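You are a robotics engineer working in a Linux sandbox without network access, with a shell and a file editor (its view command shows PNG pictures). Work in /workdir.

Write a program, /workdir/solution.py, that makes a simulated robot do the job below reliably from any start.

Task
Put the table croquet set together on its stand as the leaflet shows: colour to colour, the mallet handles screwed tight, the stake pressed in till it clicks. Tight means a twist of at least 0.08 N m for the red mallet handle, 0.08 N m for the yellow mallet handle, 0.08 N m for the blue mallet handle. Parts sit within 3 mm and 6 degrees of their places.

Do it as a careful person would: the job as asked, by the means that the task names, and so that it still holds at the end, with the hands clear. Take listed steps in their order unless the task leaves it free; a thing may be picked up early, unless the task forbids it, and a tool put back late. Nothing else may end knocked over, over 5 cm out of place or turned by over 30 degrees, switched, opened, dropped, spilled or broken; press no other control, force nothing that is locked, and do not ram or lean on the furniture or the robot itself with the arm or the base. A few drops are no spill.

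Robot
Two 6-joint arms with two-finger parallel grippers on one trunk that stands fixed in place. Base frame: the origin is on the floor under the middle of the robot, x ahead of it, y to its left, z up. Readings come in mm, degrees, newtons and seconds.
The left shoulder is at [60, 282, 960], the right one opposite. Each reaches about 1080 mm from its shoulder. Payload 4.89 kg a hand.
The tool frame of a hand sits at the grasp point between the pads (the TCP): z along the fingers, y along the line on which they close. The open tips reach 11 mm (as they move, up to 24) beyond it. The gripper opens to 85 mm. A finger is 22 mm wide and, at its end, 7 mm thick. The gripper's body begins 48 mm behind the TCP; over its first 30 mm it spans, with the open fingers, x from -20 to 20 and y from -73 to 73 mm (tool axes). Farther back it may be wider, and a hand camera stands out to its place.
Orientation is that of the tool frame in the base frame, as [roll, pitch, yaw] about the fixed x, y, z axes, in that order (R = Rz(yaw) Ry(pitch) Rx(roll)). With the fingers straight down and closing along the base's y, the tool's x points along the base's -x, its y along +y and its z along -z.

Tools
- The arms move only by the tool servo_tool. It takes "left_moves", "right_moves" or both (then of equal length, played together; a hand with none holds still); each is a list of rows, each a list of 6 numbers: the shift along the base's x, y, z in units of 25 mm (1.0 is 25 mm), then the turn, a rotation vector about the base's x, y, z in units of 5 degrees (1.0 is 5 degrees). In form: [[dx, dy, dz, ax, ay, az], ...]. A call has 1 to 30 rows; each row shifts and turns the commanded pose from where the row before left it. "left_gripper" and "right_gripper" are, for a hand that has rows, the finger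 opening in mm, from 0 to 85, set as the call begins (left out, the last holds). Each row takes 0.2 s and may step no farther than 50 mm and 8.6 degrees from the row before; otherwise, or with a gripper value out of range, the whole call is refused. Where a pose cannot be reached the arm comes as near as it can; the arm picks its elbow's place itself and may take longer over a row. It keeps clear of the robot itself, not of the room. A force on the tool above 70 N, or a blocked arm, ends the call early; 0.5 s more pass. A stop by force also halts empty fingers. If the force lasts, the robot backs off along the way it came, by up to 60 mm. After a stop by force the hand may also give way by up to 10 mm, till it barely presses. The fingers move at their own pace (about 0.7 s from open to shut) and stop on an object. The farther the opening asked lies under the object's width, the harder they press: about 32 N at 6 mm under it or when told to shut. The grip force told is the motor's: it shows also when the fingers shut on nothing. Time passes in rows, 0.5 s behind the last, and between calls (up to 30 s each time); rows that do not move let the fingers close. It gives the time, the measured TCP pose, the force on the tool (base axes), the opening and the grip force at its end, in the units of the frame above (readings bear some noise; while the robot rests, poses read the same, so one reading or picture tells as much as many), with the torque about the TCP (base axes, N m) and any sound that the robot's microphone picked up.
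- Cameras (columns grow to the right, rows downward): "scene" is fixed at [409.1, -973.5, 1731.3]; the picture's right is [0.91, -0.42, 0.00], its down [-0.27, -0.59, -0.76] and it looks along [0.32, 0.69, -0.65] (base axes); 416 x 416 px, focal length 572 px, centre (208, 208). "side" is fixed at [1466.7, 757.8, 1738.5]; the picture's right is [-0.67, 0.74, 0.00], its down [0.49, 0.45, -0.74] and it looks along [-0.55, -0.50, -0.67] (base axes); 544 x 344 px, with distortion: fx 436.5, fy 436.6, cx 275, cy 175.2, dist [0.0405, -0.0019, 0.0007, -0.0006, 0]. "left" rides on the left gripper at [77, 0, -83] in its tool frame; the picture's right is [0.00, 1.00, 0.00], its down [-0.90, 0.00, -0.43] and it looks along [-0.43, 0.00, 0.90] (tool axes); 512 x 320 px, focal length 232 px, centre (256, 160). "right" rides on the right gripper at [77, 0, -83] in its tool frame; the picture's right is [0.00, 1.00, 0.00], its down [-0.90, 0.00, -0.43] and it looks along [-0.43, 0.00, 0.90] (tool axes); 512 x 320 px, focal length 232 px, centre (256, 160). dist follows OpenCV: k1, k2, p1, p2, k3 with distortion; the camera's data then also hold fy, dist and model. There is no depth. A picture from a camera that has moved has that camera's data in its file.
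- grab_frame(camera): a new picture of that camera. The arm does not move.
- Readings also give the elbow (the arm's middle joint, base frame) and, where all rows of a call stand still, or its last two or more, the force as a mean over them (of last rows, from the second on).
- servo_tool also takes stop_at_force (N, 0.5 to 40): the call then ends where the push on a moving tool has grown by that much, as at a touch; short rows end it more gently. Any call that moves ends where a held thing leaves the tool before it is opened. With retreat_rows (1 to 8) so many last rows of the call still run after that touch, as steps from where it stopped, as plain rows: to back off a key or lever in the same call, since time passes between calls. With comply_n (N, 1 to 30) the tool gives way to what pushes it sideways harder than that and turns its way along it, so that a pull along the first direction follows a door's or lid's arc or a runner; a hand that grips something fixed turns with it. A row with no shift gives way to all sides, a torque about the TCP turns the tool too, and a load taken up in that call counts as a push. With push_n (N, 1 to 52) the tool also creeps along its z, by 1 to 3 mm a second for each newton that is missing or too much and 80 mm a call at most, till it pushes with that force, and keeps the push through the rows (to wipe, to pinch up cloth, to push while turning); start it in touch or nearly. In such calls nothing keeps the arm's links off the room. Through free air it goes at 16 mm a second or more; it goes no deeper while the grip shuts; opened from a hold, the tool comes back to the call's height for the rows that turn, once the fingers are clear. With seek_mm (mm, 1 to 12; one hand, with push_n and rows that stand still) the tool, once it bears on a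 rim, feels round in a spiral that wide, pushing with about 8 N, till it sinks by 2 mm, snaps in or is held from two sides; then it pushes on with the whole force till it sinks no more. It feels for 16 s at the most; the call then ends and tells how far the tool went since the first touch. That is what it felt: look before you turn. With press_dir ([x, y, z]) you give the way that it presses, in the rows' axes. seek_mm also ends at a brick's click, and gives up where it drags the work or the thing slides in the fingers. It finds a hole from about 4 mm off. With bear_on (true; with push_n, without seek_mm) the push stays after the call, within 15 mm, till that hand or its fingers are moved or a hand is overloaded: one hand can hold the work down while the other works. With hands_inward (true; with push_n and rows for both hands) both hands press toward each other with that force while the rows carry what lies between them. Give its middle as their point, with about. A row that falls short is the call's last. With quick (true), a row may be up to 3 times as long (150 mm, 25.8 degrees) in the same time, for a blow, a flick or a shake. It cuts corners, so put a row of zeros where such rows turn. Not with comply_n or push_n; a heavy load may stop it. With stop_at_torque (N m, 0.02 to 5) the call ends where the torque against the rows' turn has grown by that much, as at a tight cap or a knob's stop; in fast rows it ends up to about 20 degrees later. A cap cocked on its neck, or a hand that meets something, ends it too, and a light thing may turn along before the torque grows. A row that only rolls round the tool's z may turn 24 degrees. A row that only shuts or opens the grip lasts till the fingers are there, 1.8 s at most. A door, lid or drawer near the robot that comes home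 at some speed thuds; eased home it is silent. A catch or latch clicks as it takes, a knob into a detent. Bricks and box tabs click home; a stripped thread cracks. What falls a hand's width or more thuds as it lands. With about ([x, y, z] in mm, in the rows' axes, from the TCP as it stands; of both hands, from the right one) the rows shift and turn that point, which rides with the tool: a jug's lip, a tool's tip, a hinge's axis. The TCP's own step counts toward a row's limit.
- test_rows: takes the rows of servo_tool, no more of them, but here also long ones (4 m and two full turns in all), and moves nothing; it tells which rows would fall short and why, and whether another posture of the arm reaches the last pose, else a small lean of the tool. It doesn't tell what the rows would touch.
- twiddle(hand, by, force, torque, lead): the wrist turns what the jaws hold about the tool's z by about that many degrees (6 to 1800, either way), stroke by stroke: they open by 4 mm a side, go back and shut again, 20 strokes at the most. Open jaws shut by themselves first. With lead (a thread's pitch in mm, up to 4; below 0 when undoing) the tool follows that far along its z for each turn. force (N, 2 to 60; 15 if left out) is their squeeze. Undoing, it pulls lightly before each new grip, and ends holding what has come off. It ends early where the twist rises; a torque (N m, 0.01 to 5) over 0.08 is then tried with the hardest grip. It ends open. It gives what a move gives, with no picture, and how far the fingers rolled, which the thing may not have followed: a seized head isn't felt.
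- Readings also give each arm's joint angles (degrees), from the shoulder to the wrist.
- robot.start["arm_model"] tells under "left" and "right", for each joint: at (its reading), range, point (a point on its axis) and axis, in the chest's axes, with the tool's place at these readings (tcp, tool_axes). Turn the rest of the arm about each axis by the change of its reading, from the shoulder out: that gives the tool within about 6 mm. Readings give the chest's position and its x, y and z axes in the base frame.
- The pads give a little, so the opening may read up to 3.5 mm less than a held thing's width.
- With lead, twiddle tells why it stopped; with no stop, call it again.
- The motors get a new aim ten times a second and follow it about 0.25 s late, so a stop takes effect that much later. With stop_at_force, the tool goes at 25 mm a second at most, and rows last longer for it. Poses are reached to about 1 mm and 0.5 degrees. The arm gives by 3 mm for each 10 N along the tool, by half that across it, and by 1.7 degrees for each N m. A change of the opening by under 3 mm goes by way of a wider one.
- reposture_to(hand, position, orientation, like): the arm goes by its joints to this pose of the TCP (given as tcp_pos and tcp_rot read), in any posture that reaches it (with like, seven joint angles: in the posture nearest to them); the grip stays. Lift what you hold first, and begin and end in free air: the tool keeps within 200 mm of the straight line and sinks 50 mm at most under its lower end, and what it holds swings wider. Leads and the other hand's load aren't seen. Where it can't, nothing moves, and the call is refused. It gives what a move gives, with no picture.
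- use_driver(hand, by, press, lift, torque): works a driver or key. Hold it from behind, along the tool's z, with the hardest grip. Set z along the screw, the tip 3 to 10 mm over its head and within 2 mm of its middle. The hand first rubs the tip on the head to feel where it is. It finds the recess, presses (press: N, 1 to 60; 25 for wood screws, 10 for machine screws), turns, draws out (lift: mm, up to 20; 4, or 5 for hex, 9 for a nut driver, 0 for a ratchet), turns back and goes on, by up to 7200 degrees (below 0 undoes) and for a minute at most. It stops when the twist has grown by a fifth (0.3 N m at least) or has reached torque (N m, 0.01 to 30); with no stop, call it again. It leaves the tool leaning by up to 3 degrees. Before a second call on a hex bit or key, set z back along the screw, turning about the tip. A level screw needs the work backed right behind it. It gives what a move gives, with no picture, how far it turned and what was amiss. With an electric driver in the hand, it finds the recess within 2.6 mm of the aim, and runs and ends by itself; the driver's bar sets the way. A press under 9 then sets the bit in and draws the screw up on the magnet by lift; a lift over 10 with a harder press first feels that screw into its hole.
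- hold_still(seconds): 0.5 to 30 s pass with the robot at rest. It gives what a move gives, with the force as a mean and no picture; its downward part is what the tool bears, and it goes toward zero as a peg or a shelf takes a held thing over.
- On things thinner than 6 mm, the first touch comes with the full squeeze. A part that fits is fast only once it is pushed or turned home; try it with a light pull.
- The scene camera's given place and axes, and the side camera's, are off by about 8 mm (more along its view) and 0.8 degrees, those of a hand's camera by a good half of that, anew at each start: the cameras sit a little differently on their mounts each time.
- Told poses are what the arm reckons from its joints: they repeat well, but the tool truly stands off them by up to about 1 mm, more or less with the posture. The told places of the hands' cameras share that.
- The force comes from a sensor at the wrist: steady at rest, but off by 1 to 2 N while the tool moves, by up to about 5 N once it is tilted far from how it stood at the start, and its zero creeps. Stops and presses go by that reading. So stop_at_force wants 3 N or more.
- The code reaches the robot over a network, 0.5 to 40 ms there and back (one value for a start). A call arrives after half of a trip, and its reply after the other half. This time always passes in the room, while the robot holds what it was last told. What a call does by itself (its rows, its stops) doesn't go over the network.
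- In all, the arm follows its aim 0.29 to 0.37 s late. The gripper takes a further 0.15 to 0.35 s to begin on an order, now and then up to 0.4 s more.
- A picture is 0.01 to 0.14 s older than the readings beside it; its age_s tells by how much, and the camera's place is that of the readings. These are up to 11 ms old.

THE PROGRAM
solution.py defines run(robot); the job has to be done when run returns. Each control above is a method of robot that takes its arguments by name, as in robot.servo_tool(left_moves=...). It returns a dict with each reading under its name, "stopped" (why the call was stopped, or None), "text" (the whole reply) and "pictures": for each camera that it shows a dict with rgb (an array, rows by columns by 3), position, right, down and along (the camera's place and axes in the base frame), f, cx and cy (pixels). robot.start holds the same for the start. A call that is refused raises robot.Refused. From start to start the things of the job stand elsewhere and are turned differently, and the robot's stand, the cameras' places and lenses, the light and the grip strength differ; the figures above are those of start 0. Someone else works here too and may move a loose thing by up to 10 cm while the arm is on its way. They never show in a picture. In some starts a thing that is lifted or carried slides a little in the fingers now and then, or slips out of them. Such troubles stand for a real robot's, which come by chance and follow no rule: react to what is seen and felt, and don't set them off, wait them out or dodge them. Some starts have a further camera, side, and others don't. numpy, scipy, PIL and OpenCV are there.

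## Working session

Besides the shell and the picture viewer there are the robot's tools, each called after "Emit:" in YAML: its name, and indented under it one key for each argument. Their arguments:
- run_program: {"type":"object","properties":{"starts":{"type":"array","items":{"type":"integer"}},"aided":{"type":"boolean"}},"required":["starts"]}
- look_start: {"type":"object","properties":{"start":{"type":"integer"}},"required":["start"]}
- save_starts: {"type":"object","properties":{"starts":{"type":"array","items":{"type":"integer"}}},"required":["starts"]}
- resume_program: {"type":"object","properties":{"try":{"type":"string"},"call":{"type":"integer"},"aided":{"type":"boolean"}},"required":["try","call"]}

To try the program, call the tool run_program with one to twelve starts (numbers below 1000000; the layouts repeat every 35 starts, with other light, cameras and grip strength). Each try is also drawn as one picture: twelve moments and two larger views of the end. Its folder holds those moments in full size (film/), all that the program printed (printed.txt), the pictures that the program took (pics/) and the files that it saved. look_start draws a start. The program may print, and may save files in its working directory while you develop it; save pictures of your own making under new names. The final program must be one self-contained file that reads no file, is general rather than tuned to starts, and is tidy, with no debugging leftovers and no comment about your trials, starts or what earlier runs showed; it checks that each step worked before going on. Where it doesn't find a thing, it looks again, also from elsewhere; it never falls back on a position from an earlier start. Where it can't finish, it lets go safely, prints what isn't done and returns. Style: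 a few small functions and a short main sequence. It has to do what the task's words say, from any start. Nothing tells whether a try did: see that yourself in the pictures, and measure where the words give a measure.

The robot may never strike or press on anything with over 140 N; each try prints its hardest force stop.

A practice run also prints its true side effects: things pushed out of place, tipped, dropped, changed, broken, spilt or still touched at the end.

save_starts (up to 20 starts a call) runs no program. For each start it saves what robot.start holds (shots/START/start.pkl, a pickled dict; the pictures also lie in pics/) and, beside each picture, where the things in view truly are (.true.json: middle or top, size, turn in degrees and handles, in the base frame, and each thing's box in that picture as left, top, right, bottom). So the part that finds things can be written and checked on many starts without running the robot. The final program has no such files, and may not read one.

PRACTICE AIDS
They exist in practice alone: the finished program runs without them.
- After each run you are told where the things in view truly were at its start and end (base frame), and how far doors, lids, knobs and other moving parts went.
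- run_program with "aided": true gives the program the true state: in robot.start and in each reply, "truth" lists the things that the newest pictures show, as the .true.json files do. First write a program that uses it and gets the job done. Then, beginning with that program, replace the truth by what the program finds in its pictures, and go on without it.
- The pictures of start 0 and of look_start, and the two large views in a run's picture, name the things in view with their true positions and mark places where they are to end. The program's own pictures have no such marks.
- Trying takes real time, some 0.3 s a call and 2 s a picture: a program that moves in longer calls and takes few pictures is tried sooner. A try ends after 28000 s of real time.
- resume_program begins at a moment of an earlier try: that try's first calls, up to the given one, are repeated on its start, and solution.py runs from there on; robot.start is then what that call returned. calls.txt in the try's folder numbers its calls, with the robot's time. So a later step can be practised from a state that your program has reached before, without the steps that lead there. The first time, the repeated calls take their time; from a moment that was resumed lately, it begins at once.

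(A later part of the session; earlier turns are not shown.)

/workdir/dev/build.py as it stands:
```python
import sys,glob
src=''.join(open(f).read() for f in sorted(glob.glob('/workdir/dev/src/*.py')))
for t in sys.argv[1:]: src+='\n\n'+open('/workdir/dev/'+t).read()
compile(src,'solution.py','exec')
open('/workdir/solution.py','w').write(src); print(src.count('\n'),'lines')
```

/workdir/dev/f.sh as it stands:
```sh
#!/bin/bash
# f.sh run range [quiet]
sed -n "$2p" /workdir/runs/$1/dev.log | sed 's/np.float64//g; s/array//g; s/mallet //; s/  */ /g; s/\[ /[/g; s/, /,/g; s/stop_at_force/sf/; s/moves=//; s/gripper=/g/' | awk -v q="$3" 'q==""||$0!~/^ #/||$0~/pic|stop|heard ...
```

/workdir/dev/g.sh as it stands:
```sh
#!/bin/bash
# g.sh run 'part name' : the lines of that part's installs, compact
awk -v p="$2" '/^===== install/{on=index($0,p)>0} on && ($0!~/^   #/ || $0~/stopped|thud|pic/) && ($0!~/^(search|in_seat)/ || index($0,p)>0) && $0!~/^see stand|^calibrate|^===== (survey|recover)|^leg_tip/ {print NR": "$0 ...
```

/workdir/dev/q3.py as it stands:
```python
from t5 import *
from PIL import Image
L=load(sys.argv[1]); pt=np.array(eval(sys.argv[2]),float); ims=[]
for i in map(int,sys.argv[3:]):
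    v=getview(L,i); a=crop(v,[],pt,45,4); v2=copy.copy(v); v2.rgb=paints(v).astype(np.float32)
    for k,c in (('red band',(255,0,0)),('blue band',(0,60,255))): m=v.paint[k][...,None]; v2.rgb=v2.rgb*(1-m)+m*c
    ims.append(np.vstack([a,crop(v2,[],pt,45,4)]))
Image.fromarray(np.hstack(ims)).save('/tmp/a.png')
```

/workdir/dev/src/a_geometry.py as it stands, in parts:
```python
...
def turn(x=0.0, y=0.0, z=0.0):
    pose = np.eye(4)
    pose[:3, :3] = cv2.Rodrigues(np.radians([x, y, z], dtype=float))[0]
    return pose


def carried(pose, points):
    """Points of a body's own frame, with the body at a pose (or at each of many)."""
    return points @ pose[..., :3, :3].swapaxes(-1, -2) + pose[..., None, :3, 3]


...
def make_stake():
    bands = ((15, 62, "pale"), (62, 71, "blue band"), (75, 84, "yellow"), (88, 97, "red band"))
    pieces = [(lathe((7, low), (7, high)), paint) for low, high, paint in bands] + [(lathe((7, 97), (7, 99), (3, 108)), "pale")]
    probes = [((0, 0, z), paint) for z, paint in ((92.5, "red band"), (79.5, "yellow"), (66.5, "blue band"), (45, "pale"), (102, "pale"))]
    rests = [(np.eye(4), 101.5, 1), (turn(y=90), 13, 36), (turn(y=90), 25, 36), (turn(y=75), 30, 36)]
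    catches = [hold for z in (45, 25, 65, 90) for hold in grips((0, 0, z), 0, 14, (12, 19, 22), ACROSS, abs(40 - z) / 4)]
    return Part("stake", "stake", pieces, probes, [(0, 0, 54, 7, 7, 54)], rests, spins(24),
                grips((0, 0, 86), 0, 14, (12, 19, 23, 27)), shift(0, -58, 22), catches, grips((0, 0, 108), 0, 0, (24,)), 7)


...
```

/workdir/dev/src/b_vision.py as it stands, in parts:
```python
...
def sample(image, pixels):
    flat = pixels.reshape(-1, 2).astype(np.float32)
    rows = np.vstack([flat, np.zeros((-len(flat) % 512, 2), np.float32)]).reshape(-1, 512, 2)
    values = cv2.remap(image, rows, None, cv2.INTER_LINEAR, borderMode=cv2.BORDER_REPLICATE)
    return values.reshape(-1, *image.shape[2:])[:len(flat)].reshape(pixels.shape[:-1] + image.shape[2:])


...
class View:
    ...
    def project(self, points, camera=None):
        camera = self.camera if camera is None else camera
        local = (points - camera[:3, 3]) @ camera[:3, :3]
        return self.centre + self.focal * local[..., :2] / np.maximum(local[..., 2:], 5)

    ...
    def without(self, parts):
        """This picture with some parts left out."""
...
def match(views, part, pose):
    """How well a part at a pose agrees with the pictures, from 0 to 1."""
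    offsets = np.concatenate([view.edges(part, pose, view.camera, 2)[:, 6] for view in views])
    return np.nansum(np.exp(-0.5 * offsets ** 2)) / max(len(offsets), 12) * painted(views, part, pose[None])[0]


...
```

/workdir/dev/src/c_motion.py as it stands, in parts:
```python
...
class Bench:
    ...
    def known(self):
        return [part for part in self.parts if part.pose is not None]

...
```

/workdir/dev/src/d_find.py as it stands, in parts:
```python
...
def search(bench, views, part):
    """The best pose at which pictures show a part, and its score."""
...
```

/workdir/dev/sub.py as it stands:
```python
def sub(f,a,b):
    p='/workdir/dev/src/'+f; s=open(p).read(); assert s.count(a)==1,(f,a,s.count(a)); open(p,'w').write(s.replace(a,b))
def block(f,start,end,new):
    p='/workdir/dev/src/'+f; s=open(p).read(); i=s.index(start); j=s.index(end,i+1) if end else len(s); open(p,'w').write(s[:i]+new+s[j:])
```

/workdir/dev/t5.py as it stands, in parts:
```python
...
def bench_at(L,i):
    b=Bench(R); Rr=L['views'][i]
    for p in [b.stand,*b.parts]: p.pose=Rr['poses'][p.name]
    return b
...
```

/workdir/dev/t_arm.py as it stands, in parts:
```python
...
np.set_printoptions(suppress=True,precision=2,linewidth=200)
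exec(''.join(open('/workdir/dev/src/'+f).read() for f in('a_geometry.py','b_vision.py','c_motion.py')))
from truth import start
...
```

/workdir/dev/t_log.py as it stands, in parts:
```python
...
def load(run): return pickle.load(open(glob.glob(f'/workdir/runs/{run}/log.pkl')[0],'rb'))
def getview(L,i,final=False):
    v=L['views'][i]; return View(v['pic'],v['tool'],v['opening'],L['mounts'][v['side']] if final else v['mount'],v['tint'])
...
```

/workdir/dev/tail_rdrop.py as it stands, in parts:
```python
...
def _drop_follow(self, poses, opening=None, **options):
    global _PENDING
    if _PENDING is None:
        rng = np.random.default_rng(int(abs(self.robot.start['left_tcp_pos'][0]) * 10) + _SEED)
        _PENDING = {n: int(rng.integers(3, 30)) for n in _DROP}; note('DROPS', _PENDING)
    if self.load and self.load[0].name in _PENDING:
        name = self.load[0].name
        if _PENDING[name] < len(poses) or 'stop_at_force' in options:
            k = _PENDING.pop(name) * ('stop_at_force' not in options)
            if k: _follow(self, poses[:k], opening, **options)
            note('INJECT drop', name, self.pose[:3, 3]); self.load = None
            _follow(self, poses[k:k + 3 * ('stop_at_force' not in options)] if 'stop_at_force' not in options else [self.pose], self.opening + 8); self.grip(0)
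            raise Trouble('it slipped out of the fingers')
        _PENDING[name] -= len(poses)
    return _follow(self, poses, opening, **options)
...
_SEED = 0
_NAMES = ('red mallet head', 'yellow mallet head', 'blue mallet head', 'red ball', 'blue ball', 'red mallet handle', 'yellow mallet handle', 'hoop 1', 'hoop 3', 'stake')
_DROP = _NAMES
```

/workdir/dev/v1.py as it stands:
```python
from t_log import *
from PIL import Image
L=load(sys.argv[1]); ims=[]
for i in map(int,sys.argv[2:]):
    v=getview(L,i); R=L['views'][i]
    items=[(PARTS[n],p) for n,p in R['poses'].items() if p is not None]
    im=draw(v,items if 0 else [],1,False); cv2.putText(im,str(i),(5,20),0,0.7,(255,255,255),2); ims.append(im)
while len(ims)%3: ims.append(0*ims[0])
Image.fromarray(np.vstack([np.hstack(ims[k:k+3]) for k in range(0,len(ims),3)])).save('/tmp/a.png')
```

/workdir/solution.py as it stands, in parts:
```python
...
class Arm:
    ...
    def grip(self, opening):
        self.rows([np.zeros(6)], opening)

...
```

```bash
cd /workdir/dev; python3 - <<'EOF'
from sub import *
sub('a_geometry.py','(turn(y=90), 13, 36), (turn(y=90), 25, 36), (turn(y=75), 30, 36)]','(turn(y=90), 13, 36), (turn(y=90), 25, 36), (turn(y=75), 30, 36), (turn(y=105), 16, 36)]')
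EOF
python3 t12.py | grep -- '->'; grep -B3 'the stand is not where' /workdir/runs/03*/dev.log | grep 'pic\|TROUBLE' | cut -c15-150; cat > t13.py <<'EOF'
from t5 import *
import re
rows=[]
for d in sorted(glob.glob('/workdir/runs/03*/dev.log')):
    L=None; last=None
    for l in open(d):
        m=re.search(r'pic (\d+)',l)
        if m: last=int(m[1])
        m=re.match(r'see stand \[([\d.]+)',l) or re.match(r'see TROUBLE the stand is not where it was \[([\d.]+)',l)
        if m and float(m[1])<0.56:
            L=L or pickle.load(open(d.replace('dev.log','log.pkl'),'rb')); b=bench_at(L,last); v=getview(L,last).without(b.known())
            n=sample(v.open,v.project(carried(b.stand.pose,np.array([p for p,_ in b.stand.probes],float)))).sum()
            print(d.split('/')[3],last,round(float(n)),len(b.stand.probes),l.strip()[:120])
EOF
python3 t13.py
```

```text
   -> [814. -89. 763.] 0.81
   -> [ 821. -200.  764.] 0.67
   -> [ 740. -137.  759.] 0.23
   -> [ 870. -170.  760.] 0.51
   -> [ 774. -158.  754.] 0.52
   -> [ 774. -157.  752.] 0.48
   -> [ 774. -157.  753.] 0.47
   -> [ 774. -157.  752.] 0.52
030_start220/dev.log-   #211 pic 49 right
030_start220/dev.log:see TROUBLE the stand is not where it was [0.34]
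030_start220/dev.log-   #215 pic 51 right
030_start220/dev.log:see TROUBLE the stand is not where it was [0.31]
030_start220/dev.log:see TROUBLE the stand is not where it was [0.25]
030_start220/dev.log:see TROUBLE the stand is not where it was [0.3]
030_start228/dev.log-   #119 pic 29 right
030_start228/dev.log:see TROUBLE the stand is not where it was [0.19]
030_start228/dev.log-   #123 pic 31 right
030_start228/dev.log:see TROUBLE the stand is not where it was [0.04]
033_start236/dev.log-   #319 pic 103 left
033_start236/dev.log:see TROUBLE the stand is not where it was [0.32, 0.09, 0.1, 0.09, 0.21, 0.1, 0.06]
030_start220 49 2 33 see TROUBLE the stand is not where it was [0.34]
030_start220 51 2 33 see TROUBLE the stand is not where it was [0.31]
030_start220 77 5 33 see TROUBLE the stand is not where it was [0.25]
030_start220 79 4 33 see TROUBLE the stand is not where it was [0.3]
030_start228 11 18 33 see stand [0.49, 0.3, 0.04, 0.09, 0.12, 0.08, 0.05] at [749. 127. 758.] err [ 0.1 -0.2  0. ] dyaw 0.4
030_start228 12 20 33 see stand [0.55, 0.36, 0.07, 0.54, 0.08, 0.09, 0.06] at [748. 126. 758.] err [-0.6 -1.1  0. ] dyaw 0.1
030_start228 14 25 33 see stand [0.52, 0.52, 0.24, 0.05, 0.04, 0.04, 0.03] at [749. 127. 758.] err [-0.1 -0.4  0. ] dyaw 0.2
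030_start228 18 17 33 see stand [0.53, 0.06, 0.02, 0.09, 0.07, 0.01, 0.03] at [749. 127. 758.] err [-0.2 -0.   0. ] dyaw 0.2
030_start228 29 1 33 see TROUBLE the stand is not where it was [0.19]
030_start228 31 0 33 see TROUBLE the stand is not where it was [0.04]
033_start236 103 12 33 see TROUBLE the stand is not where it was [0.32, 0.09, 0.1, 0.09, 0.21, 0.1, 0.06]
033_start238 26 30 33 see stand [0.53, 0.03, 0.04, 0.03, 0.03, 0.02, 0.05] at [802.  30. 758.] err [ 1.  -0.6  0. ] dyaw 0.5
```

```bash
cd /workdir/dev; python3 v1.py 033_start236 103 104; ./f.sh 033_start236 $(grep -n 'pic 102' /workdir/runs/033_start236/dev.log | cut -d: -f1),+14
```

```text
 #311 pic 102 left
study red handle at [628. 32. 888.] err [-4.6 3.2 -5.5] tilt 50.3/57 
 #312 t728 L4 -> [562.5,72.2,984.0] [171,20,135] F [-0.7,0.0,-0.1] o 34.0
 #313 t731 L5 sf=6 -> [575.6,66.8,945.6] [171,20,136] F [-0.6,-0.2,-0.2] o 34.0
 #314 t732 L1 Lg0.0 -> [575.8,67.1,945.8] [171,20,136] F [0.7,1.4,0.6] o 16.0
grasp red handle tare 0.1 o 16.0 
 #315 t733 R1 Rg30.0 -> [653.7,10.8,896.9] [171,-19,142] F [-0.6,-0.1,0.6] o 30.0
 #316 t735 R6 -> [664.9,-10.7,962.5] [171,-19,142] F [-1.1,-0.4,0.7] o 30.0
 #317 t740 R22 -> [659.2,-459.6,1089.6] [180,0,180] F [-0.6,0.3,0.3] o 30.0
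 #318 t746 L22 -> [803.8,-59.7,1015.9] [180,-30,-88] F [-1.6,0.1,-0.6] o 15.5
 #319 pic 103 left
see_load [0.73] at [804. -57. 929.] err [0.9 1.2 -0.8] tilt 6.5/6 hold [-0.1 -6.9 187.5] 
search stand [0.09,0.1,0.09,0.21,0.1,0.06] [766. 41. 750.] tilt 0 
see TROUBLE the stand is not where it was [0.32,0.09,0.1,0.09,0.21,0.1,0.06]
FAILED the stand is not where it was
```

View /tmp/a.png

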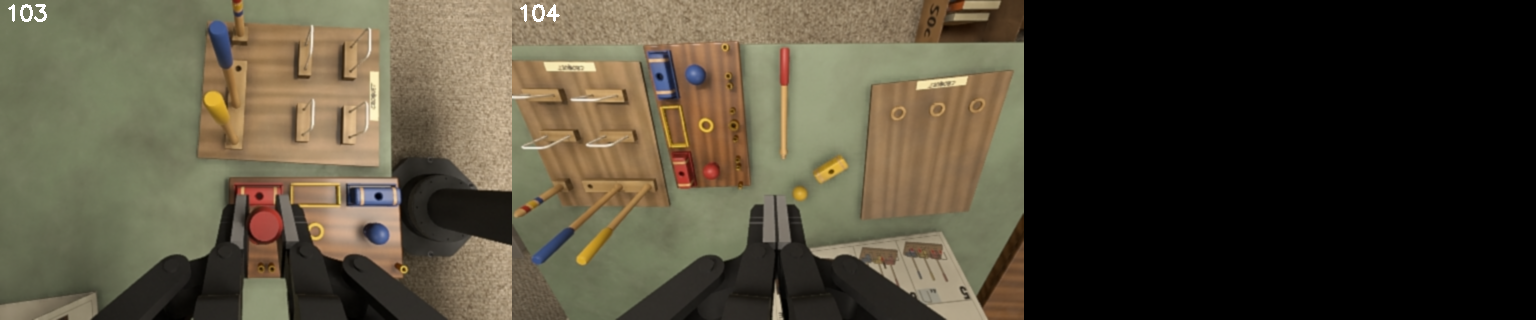

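```bash
cd /workdir/dev; python3 - <<'EOF'
s=open('tail_rdrop.py').read()
s=s.replace("self.opening + 8); self.grip(0)","self.opening + 8); self.rows([np.zeros(6)] * 5); self.rows([np.r_[0, 0, 1, 0, 0, 0]] * 2); self.grip(0)")
s=s.replace("_NAMES = ('red mallet head', 'yellow mallet head', 'blue mallet head', 'red ball', 'blue ball', 'red mallet handle', 'yellow mallet handle', 'hoop 1', 'hoop 3', 'stake')\n_DROP = _NAMES",
"_NAMES = ('red mallet head', 'yellow mallet head', 'blue mallet head', 'hoop 1', 'hoop 2', 'hoop 3', 'hoop 4', 'stake')\n_DROP = [n for n in _NAMES if n not in ('hoop 1', 'hoop 3')]")
open('tail_rdrop.py','w').write(s)
EOF
tail -3 tail_rdrop.py; python3 build.py tail_log.py tail_job.py tail_rdrop.py; python3 -m pyflakes /workdir/solution.py 2>/dev/null | head
```

```text
_SEED = 0
_NAMES = ('red mallet head', 'yellow mallet head', 'blue mallet head', 'hoop 1', 'hoop 2', 'hoop 3', 'hoop 4', 'stake')
_DROP = [n for n in _NAMES if n not in ('hoop 1', 'hoop 3')]
1624 lines
```

Emit:
run_program:
  starts: [236,237,241,242]
  aided: true

```text
start 236: the program ran to its end; ended at 1297 s after 587 calls; force stops 0; side effects: none; picture: runs/034_start236/film.png
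truly, at the start (base frame, mm): croquet stand middle [743.0, 41.0, 758.0], turned -178.0 degrees; red mallet head middle [716.0, 220.0, 753.0], turned -51.0 degrees; red croquet ball middle [623.0, 254.0, 756.0], turned -40.0 degrees; yellow mallet head middle [796.0, 551.0, 759.0], turned 106.0 degrees; yellow croquet ball middle [866.0, 168.0, 756.0], turned -17.0 degrees; blue mallet head middle [906.0, 500.0, 761.0], turned 110.0 degrees; blue croquet ball middle [918.0, 330.0, 764.0], turned -1.0 degrees; wire hoop middle [659.0, -183.0, 782.0], turned -91.0 degrees; wire hoop middle [734.0, -184.0, 782.0], turned -91.0 degrees; wire hoop middle [657.0, -293.0, 782.0], turned -91.0 degrees; wire hoop middle [732.0, -294.0, 782.0], turned -91.0 degrees; red mallet handle middle [844.0, -270.0, 849.0], turned -91.0 degrees; yellow mallet handle middle [845.0, -150.0, 849.0], turned -91.0 degrees; blue mallet handle middle [845.0, -210.0, 849.0], turned -91.0 degrees; striped stake middle [843.0, -330.0, 803.0], turned -91.0 degrees; croquet parts board middle [784.0, 419.0, 746.0], turned -84.0 degrees
truly, at the end (base frame, mm): croquet stand middle [743.0, 41.0, 758.0], turned -178.0 degrees; red mallet head middle [833.0, -7.0, 773.0], turned 2.0 degrees; red croquet ball middle [623.0, 254.0, 756.0], turned -40.0 degrees; yellow mallet head middle [744.0, -9.0, 773.0], turned 1.0 degrees; yellow croquet ball middle [866.0, 168.0, 756.0], turned -17.0 degrees; blue mallet head middle [656.0, -12.0, 773.0], turned -179.0 degrees; blue croquet ball middle [918.0, 330.0, 764.0], turned -1.0 degrees; wire hoop middle [788.0, 99.0, 794.0], turned 2.0 degrees; wire hoop middle [846.0, 100.0, 794.0], turned 2.0 degrees; wire hoop middle [143.0, 154.0, 48.0],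 turned -129.0 degrees; wire hoop middle [694.0, 95.0, 794.0], turned 2.0 degrees; red mallet handle middle [844.0, -270.0, 849.0], turned -91.0 degrees; yellow mallet handle middle [845.0, -150.0, 849.0], turned -91.0 degrees; blue mallet handle middle [844.0, -210.0, 849.0], turned -91.0 degrees; striped stake middle [741.0, 99.0, 816.0], turned -28.0 degrees; croquet parts board middle [784.0, 419.0, 746.0], turned -84.0 degrees
truly, parts that move: toaster cancel button slides from 0 (shut) to 2 (open) mm: -0 at the start, -0 to -0 on the way, -0 at the end
red mallet head: it slipped out of the fingers
yellow mallet head: it slipped out of the fingers
blue mallet head: it slipped out of the fingers
hoop 2: it slipped out of the fingers
hoop 2: it slipped out of the fingers
hoop 4: it slipped out of the fingers
hoop 4: it was not found
hoop 4: the hoop is not where it was
hoop 4: it was not found
hoop 4: the hoop is not where it was
hoop 4: it was not found
hoop 4: it was not found
stake: it slipped out of the fingers
Not done: red ball, yellow ball, blue ball, red mallet handle, yellow mallet handle, blue mallet handle, hoop 4

start 237: the program ran to its end; ended at 1320 s after 580 calls; force stops 0; side effects: none; picture: runs/034_start237/film.png
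truly, at the start (base frame, mm): croquet stand middle [852.0, 59.0, 758.0], turned 90.0 degrees; red mallet head middle [900.0, 416.0, 761.0], turned -31.0 degrees; red croquet ball middle [678.0, 167.0, 756.0], turned 14.0 degrees; yellow mallet head middle [634.0, 502.0, 758.0], turned -21.0 degrees; yellow croquet ball middle [783.0, 545.0, 756.0], turned -49.0 degrees; blue mallet head middle [604.0, 195.0, 753.0], turned 109.0 degrees; blue croquet ball middle [660.0, 317.0, 764.0], turned -116.0 degrees; wire hoop middle [679.0, -235.0, 782.0], turned -90.0 degrees; wire hoop middle [754.0, -235.0, 782.0], turned -90.0 degrees; wire hoop middle [678.0, -345.0, 782.0], turned -90.0 degrees; wire hoop middle [753.0, -345.0, 782.0], turned -90.0 degrees; red mallet handle middle [865.0, -320.0, 849.0], turned -90.0 degrees; yellow mallet handle middle [865.0, -200.0, 849.0], turned -90.0 degrees; blue mallet handle middle [865.0, -260.0, 849.0], turned -90.0 degrees; striped stake middle [865.0, -380.0, 803.0], turned -90.0 degrees; croquet parts board middle [775.0, -290.0, 751.0], turned -90.0 degrees
truly, at the end (base frame, mm): croquet stand middle [852.0, 59.0, 758.0], turned 90.0 degrees; red mallet head middle [802.0, -29.0, 773.0], turned 90.0 degrees; red croquet ball middle [678.0, 167.0, 756.0], turned 14.0 degrees; yellow mallet head middle [802.0, 59.0, 773.0], turned -90.0 degrees; yellow croquet ball middle [783.0, 545.0, 756.0], turned -49.0 degrees; blue mallet head middle [803.0, 146.0, 773.0], turned 90.0 degrees; blue croquet ball middle [660.0, 317.0, 764.0], turned -116.0 degrees; wire hoop middle [911.0, 12.0, 794.0], turned -90.0 degrees; wire hoop middle [911.0, -47.0, 794.0], turned 89.0 degrees; wire hoop middle [911.0, 163.0, 794.0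], turned -90.0 degrees; wire hoop middle [910.0, 105.0, 794.0], turned -90.0 degrees; red mallet handle middle [865.0, -320.0, 849.0], turned -90.0 degrees; yellow mallet handle middle [865.0, -200.0, 849.0], turned -90.0 degrees; blue mallet handle middle [865.0, -260.0, 849.0], turned -90.0 degrees; striped stake middle [910.0, 58.0, 816.0], turned -137.0 degrees; croquet parts board middle [775.0, 370.0, 746.0], turned -90.0 degrees
truly, parts that move: toaster cancel button slides from 0 (shut) to 2 (open) mm: -0 at the start, -0 to -0 on the way, -0 at the end
red mallet head: it slipped out of the fingers
yellow mallet head: it slipped out of the fingers
blue mallet head: it slipped out of the fingers
hoop 1: no way was found to take it
hoop 1: it slipped out of the fingers
hoop 2: it slipped out of the fingers
hoop 4: it slipped out of the fingers
stake: it slipped out of the fingers
stake: the stake is not where it was
Not done: red ball, yellow ball, blue ball, red mallet handle, yellow mallet handle, blue mallet handle

start 241: the program ran to its end; ended at 1288 s after 593 calls; force stops 0; side effects: none; picture: runs/034_start241/film.png
truly, at the start (base frame, mm): croquet stand middle [692.0, 39.0, 758.0], turned -104.0 degrees; red mallet head middle [638.0, 419.0, 761.0], turned 89.0 degrees; red croquet ball middle [733.0, 228.0, 756.0], turned 48.0 degrees; yellow mallet head middle [775.0, 276.0, 761.0], turned -107.0 degrees; yellow croquet ball middle [845.0, 70.0, 756.0], turned 38.0 degrees; blue mallet head middle [619.0, 322.0, 759.0], turned -44.0 degrees; blue croquet ball middle [745.0, 396.0, 764.0], turned -67.0 degrees; wire hoop middle [664.0, -229.0, 782.0], turned -92.0 degrees; wire hoop middle [739.0,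 -232.0, 782.0], turned -92.0 degrees; wire hoop middle [660.0, -339.0, 782.0], turned -92.0 degrees; wire hoop middle [735.0, -342.0, 782.0], turned -92.0 degrees; red mallet handle middle [847.0, -321.0, 849.0], turned -92.0 degrees; yellow mallet handle middle [852.0, -201.0, 849.0], turned -92.0 degrees; blue mallet handle middle [849.0, -261.0, 849.0], turned -92.0 degrees; striped stake middle [845.0, -381.0, 803.0], turned -92.0 degrees; croquet parts board middle [780.0, 370.0, 746.0], turned -88.0 degrees
truly, at the end (base frame, mm): croquet stand middle [691.0, 39.0, 758.0], turned -104.0 degrees; red mallet head middle [761.0, 113.0, 773.0], turned -103.0 degrees; red croquet ball middle [733.0, 228.0, 756.0], turned 48.0 degrees; yellow mallet head middle [741.0, 28.0, 773.0], turned 76.0 degrees; yellow croquet ball middle [845.0, 70.0, 756.0], turned 38.0 degrees; blue mallet head middle [719.0, -57.0, 773.0], turned -104.0 degrees; blue croquet ball middle [745.0, 396.0, 764.0], turned -67.0 degrees; wire hoop middle [659.0, 155.0, 794.0], turned -104.0 degrees; wire hoop middle [645.0, 99.0, 794.0], turned -104.0 degrees; wire hoop middle [626.0, 7.0, 794.0], turned 76.0 degrees; wire hoop middle [609.0, -48.0, 794.0], turned 76.0 degrees; red mallet handle middle [847.0, -321.0, 849.0], turned -92.0 degrees; yellow mallet handle middle [851.0, -201.0, 849.0], turned -92.0 degrees; blue mallet handle middle [849.0, -261.0, 849.0], turned -92.0 degrees; striped stake middle [635.0, 53.0, 816.0], turned -117.0 degrees; croquet parts board middle [780.0, 370.0, 746.0], turned -88.0 degrees
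truly, parts that move: toaster cancel button slides from 0 (shut) to 2 (open) mm: -0 at the start, -0 to -0 on the way, -0 at the end
red mallet head: it slipped out of the fingers
yellow mallet head: it slipped out of the fingers
blue mallet head: it slipped out of the fingers
hoop 2: it slipped out of the fingers
hoop 4: it slipped out of the fingers
stake: it slipped out of the fingers
stake: it was not found
stake: it does not sit in its place
stake: it was not found
stake: it was not found
stake: it was not found
Not done: red ball, yellow ball, blue ball, red mallet handle, yellow mallet handle, blue mallet handle

start 242: the program ran to its end; ended at 1400 s after 583 calls; force stops 0; side effects: none; picture: runs/034_start242/film.png
truly, at the start (base frame, mm): croquet stand middle [833.0, 19.0, 758.0], turned 81.0 degrees; red mallet head middle [845.0, 417.0, 761.0], turned 119.0 degrees; red croquet ball middle [694.0, 48.0, 756.0], turned 146.0 degrees; yellow mallet head middle [667.0, 387.0, 760.0], turned -151.0 degrees; yellow croquet ball middle [706.0, 302.0, 764.0], turned 70.0 degrees; blue mallet head middle [936.0, 361.0, 761.0], turned -97.0 degrees; blue croquet ball middle [999.0, 107.0, 756.0], turned 174.0 degrees; wire hoop middle [729.0, -285.0, 782.0], turned -90.0 degrees; wire hoop middle [804.0, -285.0, 782.0], turned -90.0 degrees; wire hoop middle [728.0, -395.0, 782.0], turned -90.0 degrees; wire hoop middle [803.0, -395.0, 782.0], turned -90.0 degrees; red mallet handle middle [915.0, -370.0, 849.0], turned -90.0 degrees; yellow mallet handle middle [915.0, -250.0, 849.0], turned -90.0 degrees; blue mallet handle middle [915.0, -310.0, 849.0], turned -90.0 degrees; striped stake middle [915.0, -430.0, 803.0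], turned -90.0 degrees
truly, at the end (base frame, mm): croquet stand middle [833.0, 19.0, 758.0], turned 81.0 degrees; red mallet head middle [769.0, -60.0, 773.0], turned -99.0 degrees; red croquet ball middle [694.0, 48.0, 756.0], turned 146.0 degrees; yellow mallet head middle [784.0, 26.0, 773.0], turned -100.0 degrees; yellow croquet ball middle [706.0, 302.0, 764.0], turned 70.0 degrees; blue mallet head middle [798.0, 114.0, 773.0], turned 81.0 degrees; blue croquet ball middle [999.0, 107.0, 756.0], turned 174.0 degrees; wire hoop middle [884.0, -37.0, 794.0], turned -99.0 degrees; wire hoop middle [872.0, -94.0, 794.0], turned -99.0 degrees; wire hoop middle [775.0, -368.0, 750.0], turned -3.0 degrees; wire hoop middle [899.0, 55.0, 794.0], turned 81.0 degrees; red mallet handle middle [937.0, -389.0, 849.0], turned -146.0 degrees; yellow mallet handle middle [924.0, -253.0, 849.0], turned -91.0 degrees; blue mallet handle middle [937.0, -327.0, 849.0], turned -113.0 degrees; striped stake middle [949.0, -6.0, 747.0], turned -20.0 degrees; toaster cancel button middle [770.0, 685.0, 778.0], slid to -0.0 (shut 0.0, open 2.0)
truly, parts that move: toaster cancel button slides from 0 (shut) to 2 (open) mm: -0 at the start, -0 to -0 on the way, -0 at the end
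red mallet head: it slipped out of the fingers
yellow mallet head: it slipped out of the fingers
blue mallet head: it slipped out of the fingers
hoop 2: it slipped out of the fingers
hoop 3: it slipped out of the fingers
hoop 4: it slipped out of the fingers
hoop 4: the fingers did not close on it
hoop 4: the fingers did not close on it
hoop 4: the fingers did not close on it
stake: it slipped out of the fingers
stake: no way was found to take it
stake: no way was found to take it
stake: no way was found to take it
Not done: red ball, yellow ball, blue ball, red mallet handle, yellow mallet handle, blue mallet handle, hoop 4, stake
```

```bash
cd /workdir/dev; for s in 236 237 241 242; do echo $s; grep -h '^hole_up\|^roll\|^put_down' /workdir/runs/034_start$s/dev.log | sed 's/ mallet head//; s/hole_up //' | tr '\n' ';'; echo; done; W=190 ./g.sh 034_start241 'stake' | head -50
```

```text
236
red True ;yellow True ;blue True ;
237
red False ;put_down left ;red False ;roll red ;red True ;yellow True ;blue False ;put_down left ;blue False ;roll blue ;blue False ;roll blue ;blue False ;roll blue ;blue True ;
241
red True ;yellow True ;put_down right ;blue True ;
242
put_down right ;red True ;put_down right ;yellow True ;blue True ;put_down right ;put_down right ;
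647: ===== install stake real 1082
648: plan stake right hold [-0. 0. 98.] z [0.0,-0.0,-1.0] w 14 o 32 
(pic 97) 651: see stake [0.65] at [844. -381. 803.] err [-0.6 0.3 0. ] tilt 0.1/0 
655: grasp stake tare -0.9 o 14.0 
660: INJECT drop stake [713. -105.1 1034.7]
661: #359 t782 R5 Rg22.0 -> [681.4,-41.1,1031.1] [-180,0,-166] F [0.1,0.1,0.8] o 21.6 heard: thud
665: FAILED it slipped out of the fingers
(pic 98 99 100 101 102 103) 694: search stake [0.22,0.25,0.27,0.27,0.2,0.13] [733. 43. 763.] tilt 89 
(pic 104 105 106 107 108 109) 717: search stake [0.02,0.14,0.05,0.12,0.18,0.13] [752. 40. 765.] tilt 90 
(pic 110 111 112 113 114 115) 740: search stake [0.1,0.13,0.11,0.04,0.0,0.08] [758. 114. 764.] tilt 90 
745: FAILED it was not found
747: ===== install stake real 1213
(pic 116 117 118 119 120 121) 773: search stake [0.15,0.54,0.38,0.13,0.12,0.4] [750. 42. 764.] tilt 90 
(pic 122) 780: search stake [0.12,0.06,0.1,0.0,0.1,0.68] [668. -5. 766.] tilt 90 
781: see stake [0.08,0.12,0.06,0.1,0.0,0.1,0.68] at [668. -5. 766.] err [0. 0.4 -1. ] tilt 90.0/90 
(pic 123) 784: search stake [0.46,0.1,0.47,0.15,0.29,0.13] [668. -6. 770.] tilt 94 
785: see stake [0.46,0.46,0.1,0.47,0.15,0.29,0.13] at [669. -5. 766.] err [1.2 0.4 -1.5] tilt 90.0/90 
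786: locate stake at [669. -5. 767.] err [0.7 0.3 -0.2] tilt 90.2/90 
787: plan stake left hold [-22. 0. 45.] z [1.0,-0.0,-0.0] w 14 o 22 
(pic 124) 790: study stake at [668. -5. 767.] err [0.3 0.4 -0.2] tilt 90.3/90 
794: grasp stake tare 0.3 o 14.0 [2.1s]
797: plan stake right hold [-4.9 0. 104.4] z [0.26,-0.0,-0.97] w 14 o 32 
(pic 125) 800: see_load [0.66] at [742. -16. 877.] err [1.1 -0.3 0.4] tilt 74.2/74 hold [-22.7 -0.7 45. ] 
801: hold_out left [734.1 2.4 891. ] z [0.49,-0.48,-0.73] 
802: plan stake right hold [-5.2 3. 96.4] z [0.43,-0.25,-0.87] w 14 o 32 
(pic 126) 805: study stake at [741. -16. 878.] err [0.1 0.2 -0.4] tilt 74.2/74 
809: grasp stake tare -0.9 o 14.0 
(pic 127) 815: see_load [0.29] at [634. 52. 861.] err [-0.4 0.9 0.6] tilt 0.5/0 hold [1.8 6.8 96.3] 
(pic 128) 825: in_seat stake [0.24] [0.1 -0.1 0. ] lean -0.0 at [634. 54. 816.] err [-0.6 0.6 0. ] tilt 0.1/0 
826: FAILED it does not sit in its place
(pic 129 130 131 132 133 134) 850: in_seat stake [0.35] [-0. 0. -0.] lean 0.0 at [635. 53. 816.] err [-0.1 0.1 -0. ] tilt 0.0/0 
857: search stake [0.39,0.06,0.1,0.06,0.28,0.19] [763. 112. 764.] tilt 90 
(pic 135 136 137 138 139 140) 880: in_seat stake [0.33] [0. 0. -0.1] lean -0.0 at [635. 53. 816.] err [0.4 -0.1 -0.1] tilt 0.0/0 
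881: search stake [0.08,0.24,0.22,0.32,0.11,0.11] [741. 38. 765.] tilt 90 
(pic 141 142 143 144 145 146) 904: in_seat stake [0.35] [0.1 -0.1 -0.1] lean -0.0 at [635. 53. 816.] err [0.2 0.3 -0.1] tilt 0.1/0 
905: search stake [0.35,0.14,0.03,0.19,0.11,0.06] [770. 113. 764.] tilt 90 
910: FAILED it was not found
912: ===== install stake real 1459
(pic 147 148 149 150 151 152) 932: in_seat stake [0.34] [-0. -0. -0.] lean -0.0 at [635. 53. 816.] err [0. 0.1 -0. ] tilt 0.0/0 
939: search stake [0.18,0.18,0.17,0.11,0.18,0.18] [757. 39. 765.] tilt 90 
(pic 153 154 155 156 157 158) 962: in_seat stake [0.32] [0. 0. -0.1] lean -0.0 at [635. 53. 816.] err [0.3 -0. -0.1] tilt 0.0/0 
963: search stake [0.15,0.18,0.11,0.11,0.12,0.21] [750. 44. 767.] tilt 90 
(pic 159 160 161 162 163 164) 986: in_seat stake [0.34] [0.1 -0.1 -0.1] lean -0.0 at [635. 54. 816.] err [0.1 0.7 -0.1] tilt 0.1/0 
987: search stake [0.04,0.05,0.01,0.13,0.18,0.2] [758. 34. 768.] tilt 90 
992: FAILED it was not found
(pic 165 166 167 168 169 170) 1014: in_seat stake [0.35] [0.1 0.1 -0. ] lean 0.1 at [635. 53. 816.] err [0.2 -0.1 -0. ] tilt 0.1/0 
1021: search stake [0.02,0.11,0.05,0.07,0.26,0.02] [752. 49. 776.] tilt 90 
(pic 171 172 173 174 175 176) 1044: in_seat stake [0.31] [0.1 0. -0.1] lean 0.0 at [635. 53. 816.] err [0.3 0.3 -0.1] tilt 0.0/0 
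1045: search stake [0.09,0.28,0.0,0.07,0.22,0.27] [767. 111. 765.] tilt 90 
(pic 177 178 179 180 181 182) 1068: in_seat stake [0.37] [0.1 -0.1 -0. ] lean -0.0 at [635. 53. 816.] err [0.1 0.1 -0. ] tilt 0.1/0 
```

```bash
cd /workdir/dev; python3 q3.py 034_start241 635,53,830 128 129 130 132; cp /tmp/a.png /tmp/b.png; python3 v1.py 034_start241 97 127 128
```

```text
(no output)
```

View /tmp/b.png

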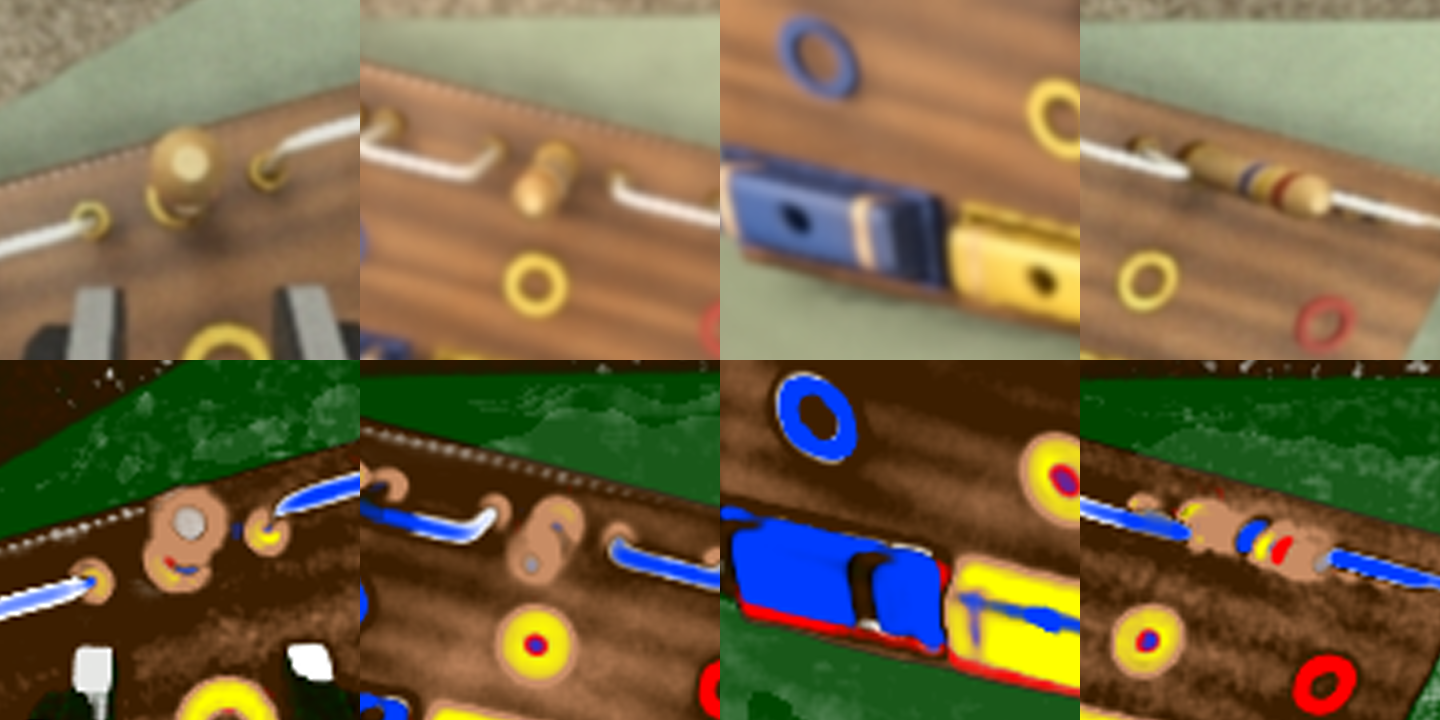

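View /tmp/a.png

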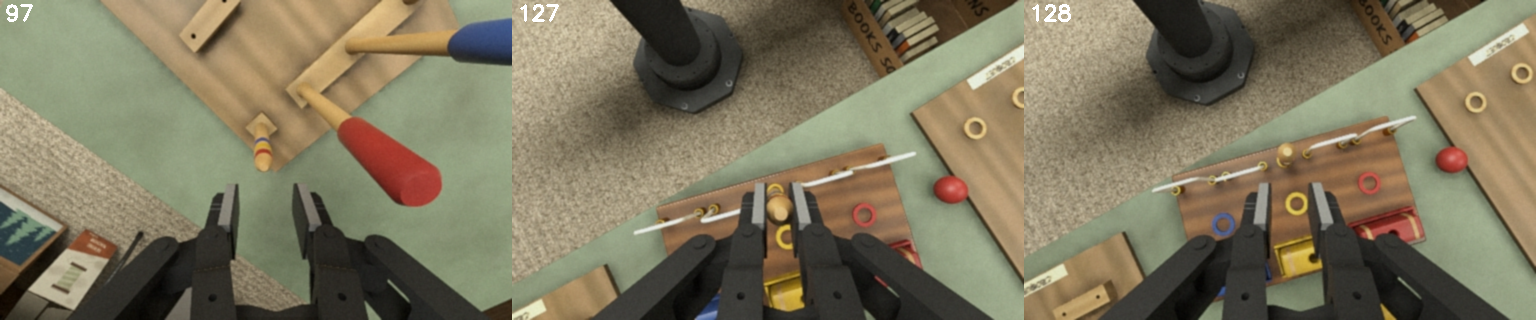

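```bash
cd /workdir/dev; W=190 ./g.sh 034_start242 'stake' | head -24; W=170 ./g.sh 034_start242 'hoop 4' | head -60; W=170 ./g.sh 034_start237 'hoop 1' | head -40
```

```text
898: ===== install stake real 1507
899: plan stake right hold [-3. 0.8 97.6] z [0.25,-0.07,-0.97] w 14 o 32 
(pic 131) 902: see stake [0.7] at [920. -433. 803.] err [0.1 -1.3 0. ] tilt 0.1/0 
906: grasp stake tare 1.4 o 14.0 
910: INJECT drop stake [895.6 -105.2 1024.8]
911: #490 t1150 R5 Rg22.0 -> [890.6,-36.2,1005.9] [-180,15,-163] F [1.1,-0.4,-1.8] o 21.6 heard: thud
915: FAILED it slipped out of the fingers
(pic 132 133 134 135 136 137) 944: search stake [0.57,0.11,0.26,0.08,0.46,0.4] [948. -7. 746.] tilt 90 
948: ===== install stake real 1582
(pic 138) 951: see stake [0.77] at [950. -7. 745.] err [0.8 -0.6 -1.5] tilt 90.0/90 
(pic 139) 954: see stake [0.7] at [950. -6. 745.] err [0.8 0.3 -1.6] tilt 90.0/90 
955: locate stake at [949. -7. 746.] err [0.4 -0.6 -0.8] tilt 88.6/90 
956: plan stake NO PLAN of 144 
(pic 140) 959: see stake [0.75] at [950. -6. 745.] err [0.9 -0.4 -1.9] tilt 88.6/90 
(pic 141) 962: see stake [0.77] at [950. -5. 744.] err [1. 0.8 -3. ] tilt 88.6/90 
963: locate stake at [949. -6. 746.] err [0.4 -0.5 -1.2] tilt 88.6/90 
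964: plan stake NO PLAN of 144 
(pic 142) 967: see stake [0.72] at [950. -7. 745.] err [1.4 -0.8 -2.3] tilt 88.6/90 
(pic 143) 970: see stake [0.78] at [950. -5. 743.] err [1.2 1.5 -3.8] tilt 88.6/90 
971: locate stake at [949. -7. 747.] err [-0.1 -0.9 -0.1] tilt 89.0/90 
972: plan stake NO PLAN of 144 
973: grasp TROUBLE no way was found to take it [0.77,0.7,0.75,0.77,0.72,0.78]
974: FAILED no way was found to take it
(pic 144 145 146 147 148 149) 1003: search stake [0.54,0.0,0.42,0.36,0.03,0.3] [948. -7. 746.] tilt 90 
613: ===== install hoop 4 real 1101
614: plan hoop 4 right hold [7.1 0. 73.6] z [-0.71,0.0,-0.71] w 3 o 21 
(pic 90) 618: see hoop 4 [0.59] at [725. -394. 782.] err [0.7 -0.8 0. ] tilt 0.1/2 dyaw 0.5 
622: grasp hoop 4 tare -0.3 o 3.6 
624: INJECT drop hoop 4 [724.4 -401.3 849.4]
629: FAILED it slipped out of the fingers
(pic 91 92 93 94 95 96) 656: search hoop 4 [0.31,0.92,0.36,0.34,0.11,0.16] [761. -369. 750.] tilt 90 
661: ===== install hoop 4 real 1154
(pic 97) 664: see hoop 4 [0.97] at [761. -368. 750.] err [-0.1 -1.2 -0.4] tilt 90.0/90 dyaw 0.0 
(pic 98) 667: see hoop 4 [0.96] at [761. -368. 750.] err [-0.4 -1. -0.3] tilt 90.0/90 dyaw 0.1 
668: locate hoop 4 at [761. -368. 750.] err [-0.2 -1.1 0. ] tilt 90.0/90 dyaw 0.1 
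669: plan hoop 4 right hold [21. 24.5 22. ] z [-0.0,-1.0,-0.0] w 3 o 11 
(pic 99) 672: study hoop 4 at [761. -368. 750.] err [0. -1.1 0.1] tilt 90.0/90 dyaw 0.0 
674: #352 t840 R5 sf=6 -> [739.4,-378.5,786.5] [-180,0,86] F [-0.4,-0.1,0.9] o 11.2 STOP
(pic 100) 682: see hoop 4 [0.97] at [766. -369. 750.] err [-0.6 -1.6 0. ] tilt 90.0/90 dyaw 0.3 
(pic 101) 685: see hoop 4 [0.95] at [766. -368. 750.] err [-0.8 -1.1 -0.1] tilt 90.0/90 dyaw 0.4 
686: locate hoop 4 at [766. -368. 751.] err [-0.7 -1.5 0.5] tilt 89.8/90 dyaw 0.4 
687: plan hoop 4 right hold [21. 24.5 8. ] z [-0.0,-1.0,-0.0] w 3 o 11 
(pic 102) 690: study hoop 4 at [766. -368. 750.] err [-0.7 -1.2 0.5] tilt 89.8/90 dyaw 0.3 
692: #365 t866 R5 sf=6 -> [744.8,-392.8,786.2] [-179,0,86] F [0.1,-0.2,0.9] o 11.2 STOP
695: grasp hoop 4 tare 0.4 o 3.2 
698: plan hoop 4 left hold [-5. 0. 75.2] z [0.5,-0.0,-0.87] w 3 o 21 
(pic 103) 701: see_load [0.02] at [673. 24. 962.] err [-210.5 60.9 167.6] tilt 70.4/3 dyaw -76.4 hold [21. 35.3 7.2] 
702: hold_out right [656.3 -20.5 949.9] z [0.61,0.67,-0.42] 
703: plan hoop 4 left hold [-7.1 0. 73.6] z [0.71,-0.0,-0.71] w 3 o 21 
(pic 104) 706: study hoop 4 at [673. 23. 962.] err [-210.9 60.4 167.9] tilt 70.4/3 dyaw -76.4 
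712: plan hoop 4 left hold [-2.6 0. 76.2] z [0.26,-0.0,-0.97] w 3 o 21 
(pic 105) 716: see_load [0.0] at [739. 91. 928.] err [-160.2 36.1 134.4] tilt 47.8/1 dyaw 81.9 hold [23. 34.6 5.4] 
717: hold_out right [713.1 52.7 908.2] z [0.6,0.72,-0.35] 
718: plan hoop 4 left hold [-2.6 0. 76.2] z [0.26,-0.0,-0.97] w 3 o 21 
(pic 106) 721: study hoop 4 at [740. 93. 927.] err [-159.2 37.8 133.4] tilt 47.9/1 dyaw 81.9 
727: grasp TROUBLE the fingers did not close on it [0.02,0.0]
728: FAILED the fingers did not close on it
735: put_down right 
(pic 107 108 109 110 111 112) 764: search hoop 4 [0.92,0.36,0.34,0.35,0.11,0.15] [770. -369. 749.] tilt 90 
769: ===== install hoop 4 real 1330
(pic 113) 772: see hoop 4 [0.98] at [770. -369. 750.] err [-0.8 -1. -0.4] tilt 90.0/90 dyaw 0.5 
(pic 114) 775: see hoop 4 [0.96] at [770. -368. 750.] err [-1.1 -0.3 -0.5] tilt 90.0/90 dyaw 0.7 
776: locate hoop 4 at [770. -369. 750.] err [-1.1 -0.8 0.3] tilt 89.4/90 dyaw 0.7 
777: plan hoop 4 right hold [21. 24.5 38. ] z [-0.0,-1.0,-0.0] w 3 o 11 
(pic 115) 780: study hoop 4 at [770. -369. 750.] err [-1.1 -0.7 0.2] tilt 89.4/90 dyaw 0.6 
782: #416 t985 R5 sf=6 -> [749.7,-364.4,786.2] [-179,0,87] F [-0.4,-0.3,0.8] o 10.8 STOP
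785: grasp hoop 4 tare 0.4 o 2.9 
788: plan hoop 4 left hold [-5. 0. 75.2] z [0.5,-0.0,-0.87] w 3 o 21 
(pic 116) 791: see_load [0.01] at [793. 78. 894.] err [-106.2 23.2 99.5] tilt 52.3/1 dyaw 78.3 hold [18.2 35.4 38.3] 
792: hold_out right [757.2 60.1 894. ] z [0.58,0.73,-0.36] 
793: plan hoop 4 left hold [-8.5 0. 81.2] z [0.5,-0.0,-0.87] w 3 o 21 
(pic 117) 796: study hoop 4 at [793. 78. 894.] err [-106.2 23.2 99.5] tilt 52.3/1 dyaw 78.3 
802: plan hoop 4 NO PLAN of 10 
804: plan hoop 4 left hold [-5. 0. 75.2] z [0.5,-0.0,-0.87] w 3 o 21 
(pic 118) 808: see_load [0.01] at [797. 144. 899.] err [-102.4 89.1 104.5] tilt 63.1/1 dyaw -81.7 hold [17.5 35.3 37.6] 
809: hold_out right [765.8 119.2 898.8] z [0.47,0.77,-0.43] 
810: plan hoop 4 left hold [-8.5 0. 81.2] z [0.5,-0.0,-0.87] w 3 o 21 
(pic 119) 813: study hoop 4 at [796. 143. 899.] err [-103.2 88. 105. ] tilt 63.1/1 dyaw -81.7 
819: grasp TROUBLE the fingers did not close on it [0.01,0.01]
820: FAILED the fingers did not close on it
(pic 120) 826: ===== install hoop 4 real 1418
827: plan hoop 4 left hold [-7.1 0. 73.6] z [0.71,-0.0,-0.71] w 3 o 21 
(pic 121) 830: see_load [0.01] at [754. 55. 943.] err [-144.5 0.4 148.9] tilt 73.8/1 dyaw -69.8 hold [21.1 34.3 37.7] 
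831: hold_out right [722.9 30.8 937.6] z [0.58,0.72,-0.37] 
502: ===== install hoop 1 real 961
503: plan hoop 1 right hold [-2.6 0. 76.2] z [0.26,0.0,-0.97] w 3 o 21 
(pic 73) 507: search hoop 1 [0.6,0.4,0.08,0.12,0.02,0.15] [752. -234. 782.] tilt 0 
508: see hoop 1 [0.54,0.6,0.4,0.08,0.12,0.02,0.15] at [752. -234. 782.] err [-1.9 1.4 0. ] tilt 0.0/2 dyaw 0.1 
509: plan hoop 1 right hold [2.6 -0. 76.2] z [-0.26,0.0,-0.97] w 3 o 21 
(pic 74) 512: see hoop 1 [0.67] at [752. -233. 782.] err [-1.8 1.6 0. ] tilt 0.0/2 dyaw -0.1 
516: grasp hoop 1 tare -0.9 o 3.3 
519: plan hoop 1 left hold [-7.1 0. 73.6] z [0.71,-0.0,-0.71] w 3 o 21 
(pic 75) 524: see_load [] at [753. -19. 883.] err [0.4 0.3 0.9] tilt 36.8/37 dyaw -0.4 hold [2.3 -0.5 75.9] 
525: hold_out right [727.6 -24.9 915.4] z [0.64,0.33,-0.69] 
526: plan hoop 1 NO PLAN of 2 
528: plan hoop 1 left hold [-12. 0. 78.5] z [0.71,-0.0,-0.71] w 3 o 21 
(pic 76) 532: see_load [] at [755. 33. 867.] err [-0.1 1.1 1.3] tilt 40.8/41 dyaw -0.5 hold [2.8 -0.7 75.9] 
533: hold_out right [726.9 24.9 897.6] z [0.68,0.37,-0.63] 
534: plan hoop 1 NO PLAN of 2 
539: plan hoop 1 left hold [-7.1 0. 73.6] z [0.71,-0.0,-0.71] w 3 o 21 
(pic 77) 543: see_load [] at [806. -6. 922.] err [4.5 5.1 5.9] tilt 42.2/42 dyaw 0.4 hold [9.6 -3.9 75.9] 
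544: hold_out right [775. -21.9 946.7] z [0.66,0.44,-0.61] 
545: plan hoop 1 NO PLAN of 2 
548: plan hoop 1 left hold [-7.1 0. 73.6] z [0.71,-0.0,-0.71] w 3 o 21 
(pic 78) 552: see_load [] at [764. 21. 863.] err [-0.6 8.4 1.3] tilt 29.1/29 dyaw -0.5 hold [9.6 -1.4 75.9] 
553: hold_out right [743.9 9.1 899. ] z [0.43,0.32,-0.84] 
554: plan hoop 1 NO PLAN of 2 
559: plan hoop 1 left hold [-12. 0. 78.5] z [0.71,-0.0,-0.71] w 3 o 21 
(pic 79) 563: see_load [] at [702. -11. 851.] err [-0.2 1. 0.6] tilt 41.5/42 dyaw 0.3 hold [2.1 -0.7 75.9] 
564: hold_out right [674. -16.7 881.5] z [0.6,0.34,-0.72] 
565: plan hoop 1 NO PLAN of 2 
567: plan hoop 1 left hold [-12. 0. 78.5] z [0.71,-0.0,-0.71] w 3 o 11 
(pic 80) 571: see_load [] at [731. -20. 872.] err [2.9 2.2 1.4] tilt 15.4/15 dyaw -0.3 hold [2.1 -4.3 75.9] 
572: hold_out right [718.2 -29. 911.5] z [0.13,0.38,-0.92] 
573: plan hoop 1 NO PLAN of 2 
574: grasp TROUBLE no way was found to take it []
575: FAILED no way was found to take it
(pic 81) 580: ===== install hoop 1 real 1007
581: #291 t693 R11 -> [916.2,-48.7,882.4] [180,15,-90] F [0.0,-0.8,1.4] o 0.0 heard: thud LEFT
582: FAILED it slipped out of the fingers
(pic 82 83 84 85 86 87) 610: search hoop 1 [0.7,0.63,0.51,0.33,0.19,0.4] [752. -345. 782.] tilt 0 
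615: ===== install hoop 1 real 1043
(pic 88) 618: see hoop 1 [0.97] at [770. -246. 765.] err [-0.2 0.5 1.2] tilt 90.1/90 dyaw -0.4 
(pic 89) 621: see hoop 1 [0.95] at [770. -246. 765.] err [0.1 -0.3 1.3] tilt 90.1/90 dyaw -0.4 
```

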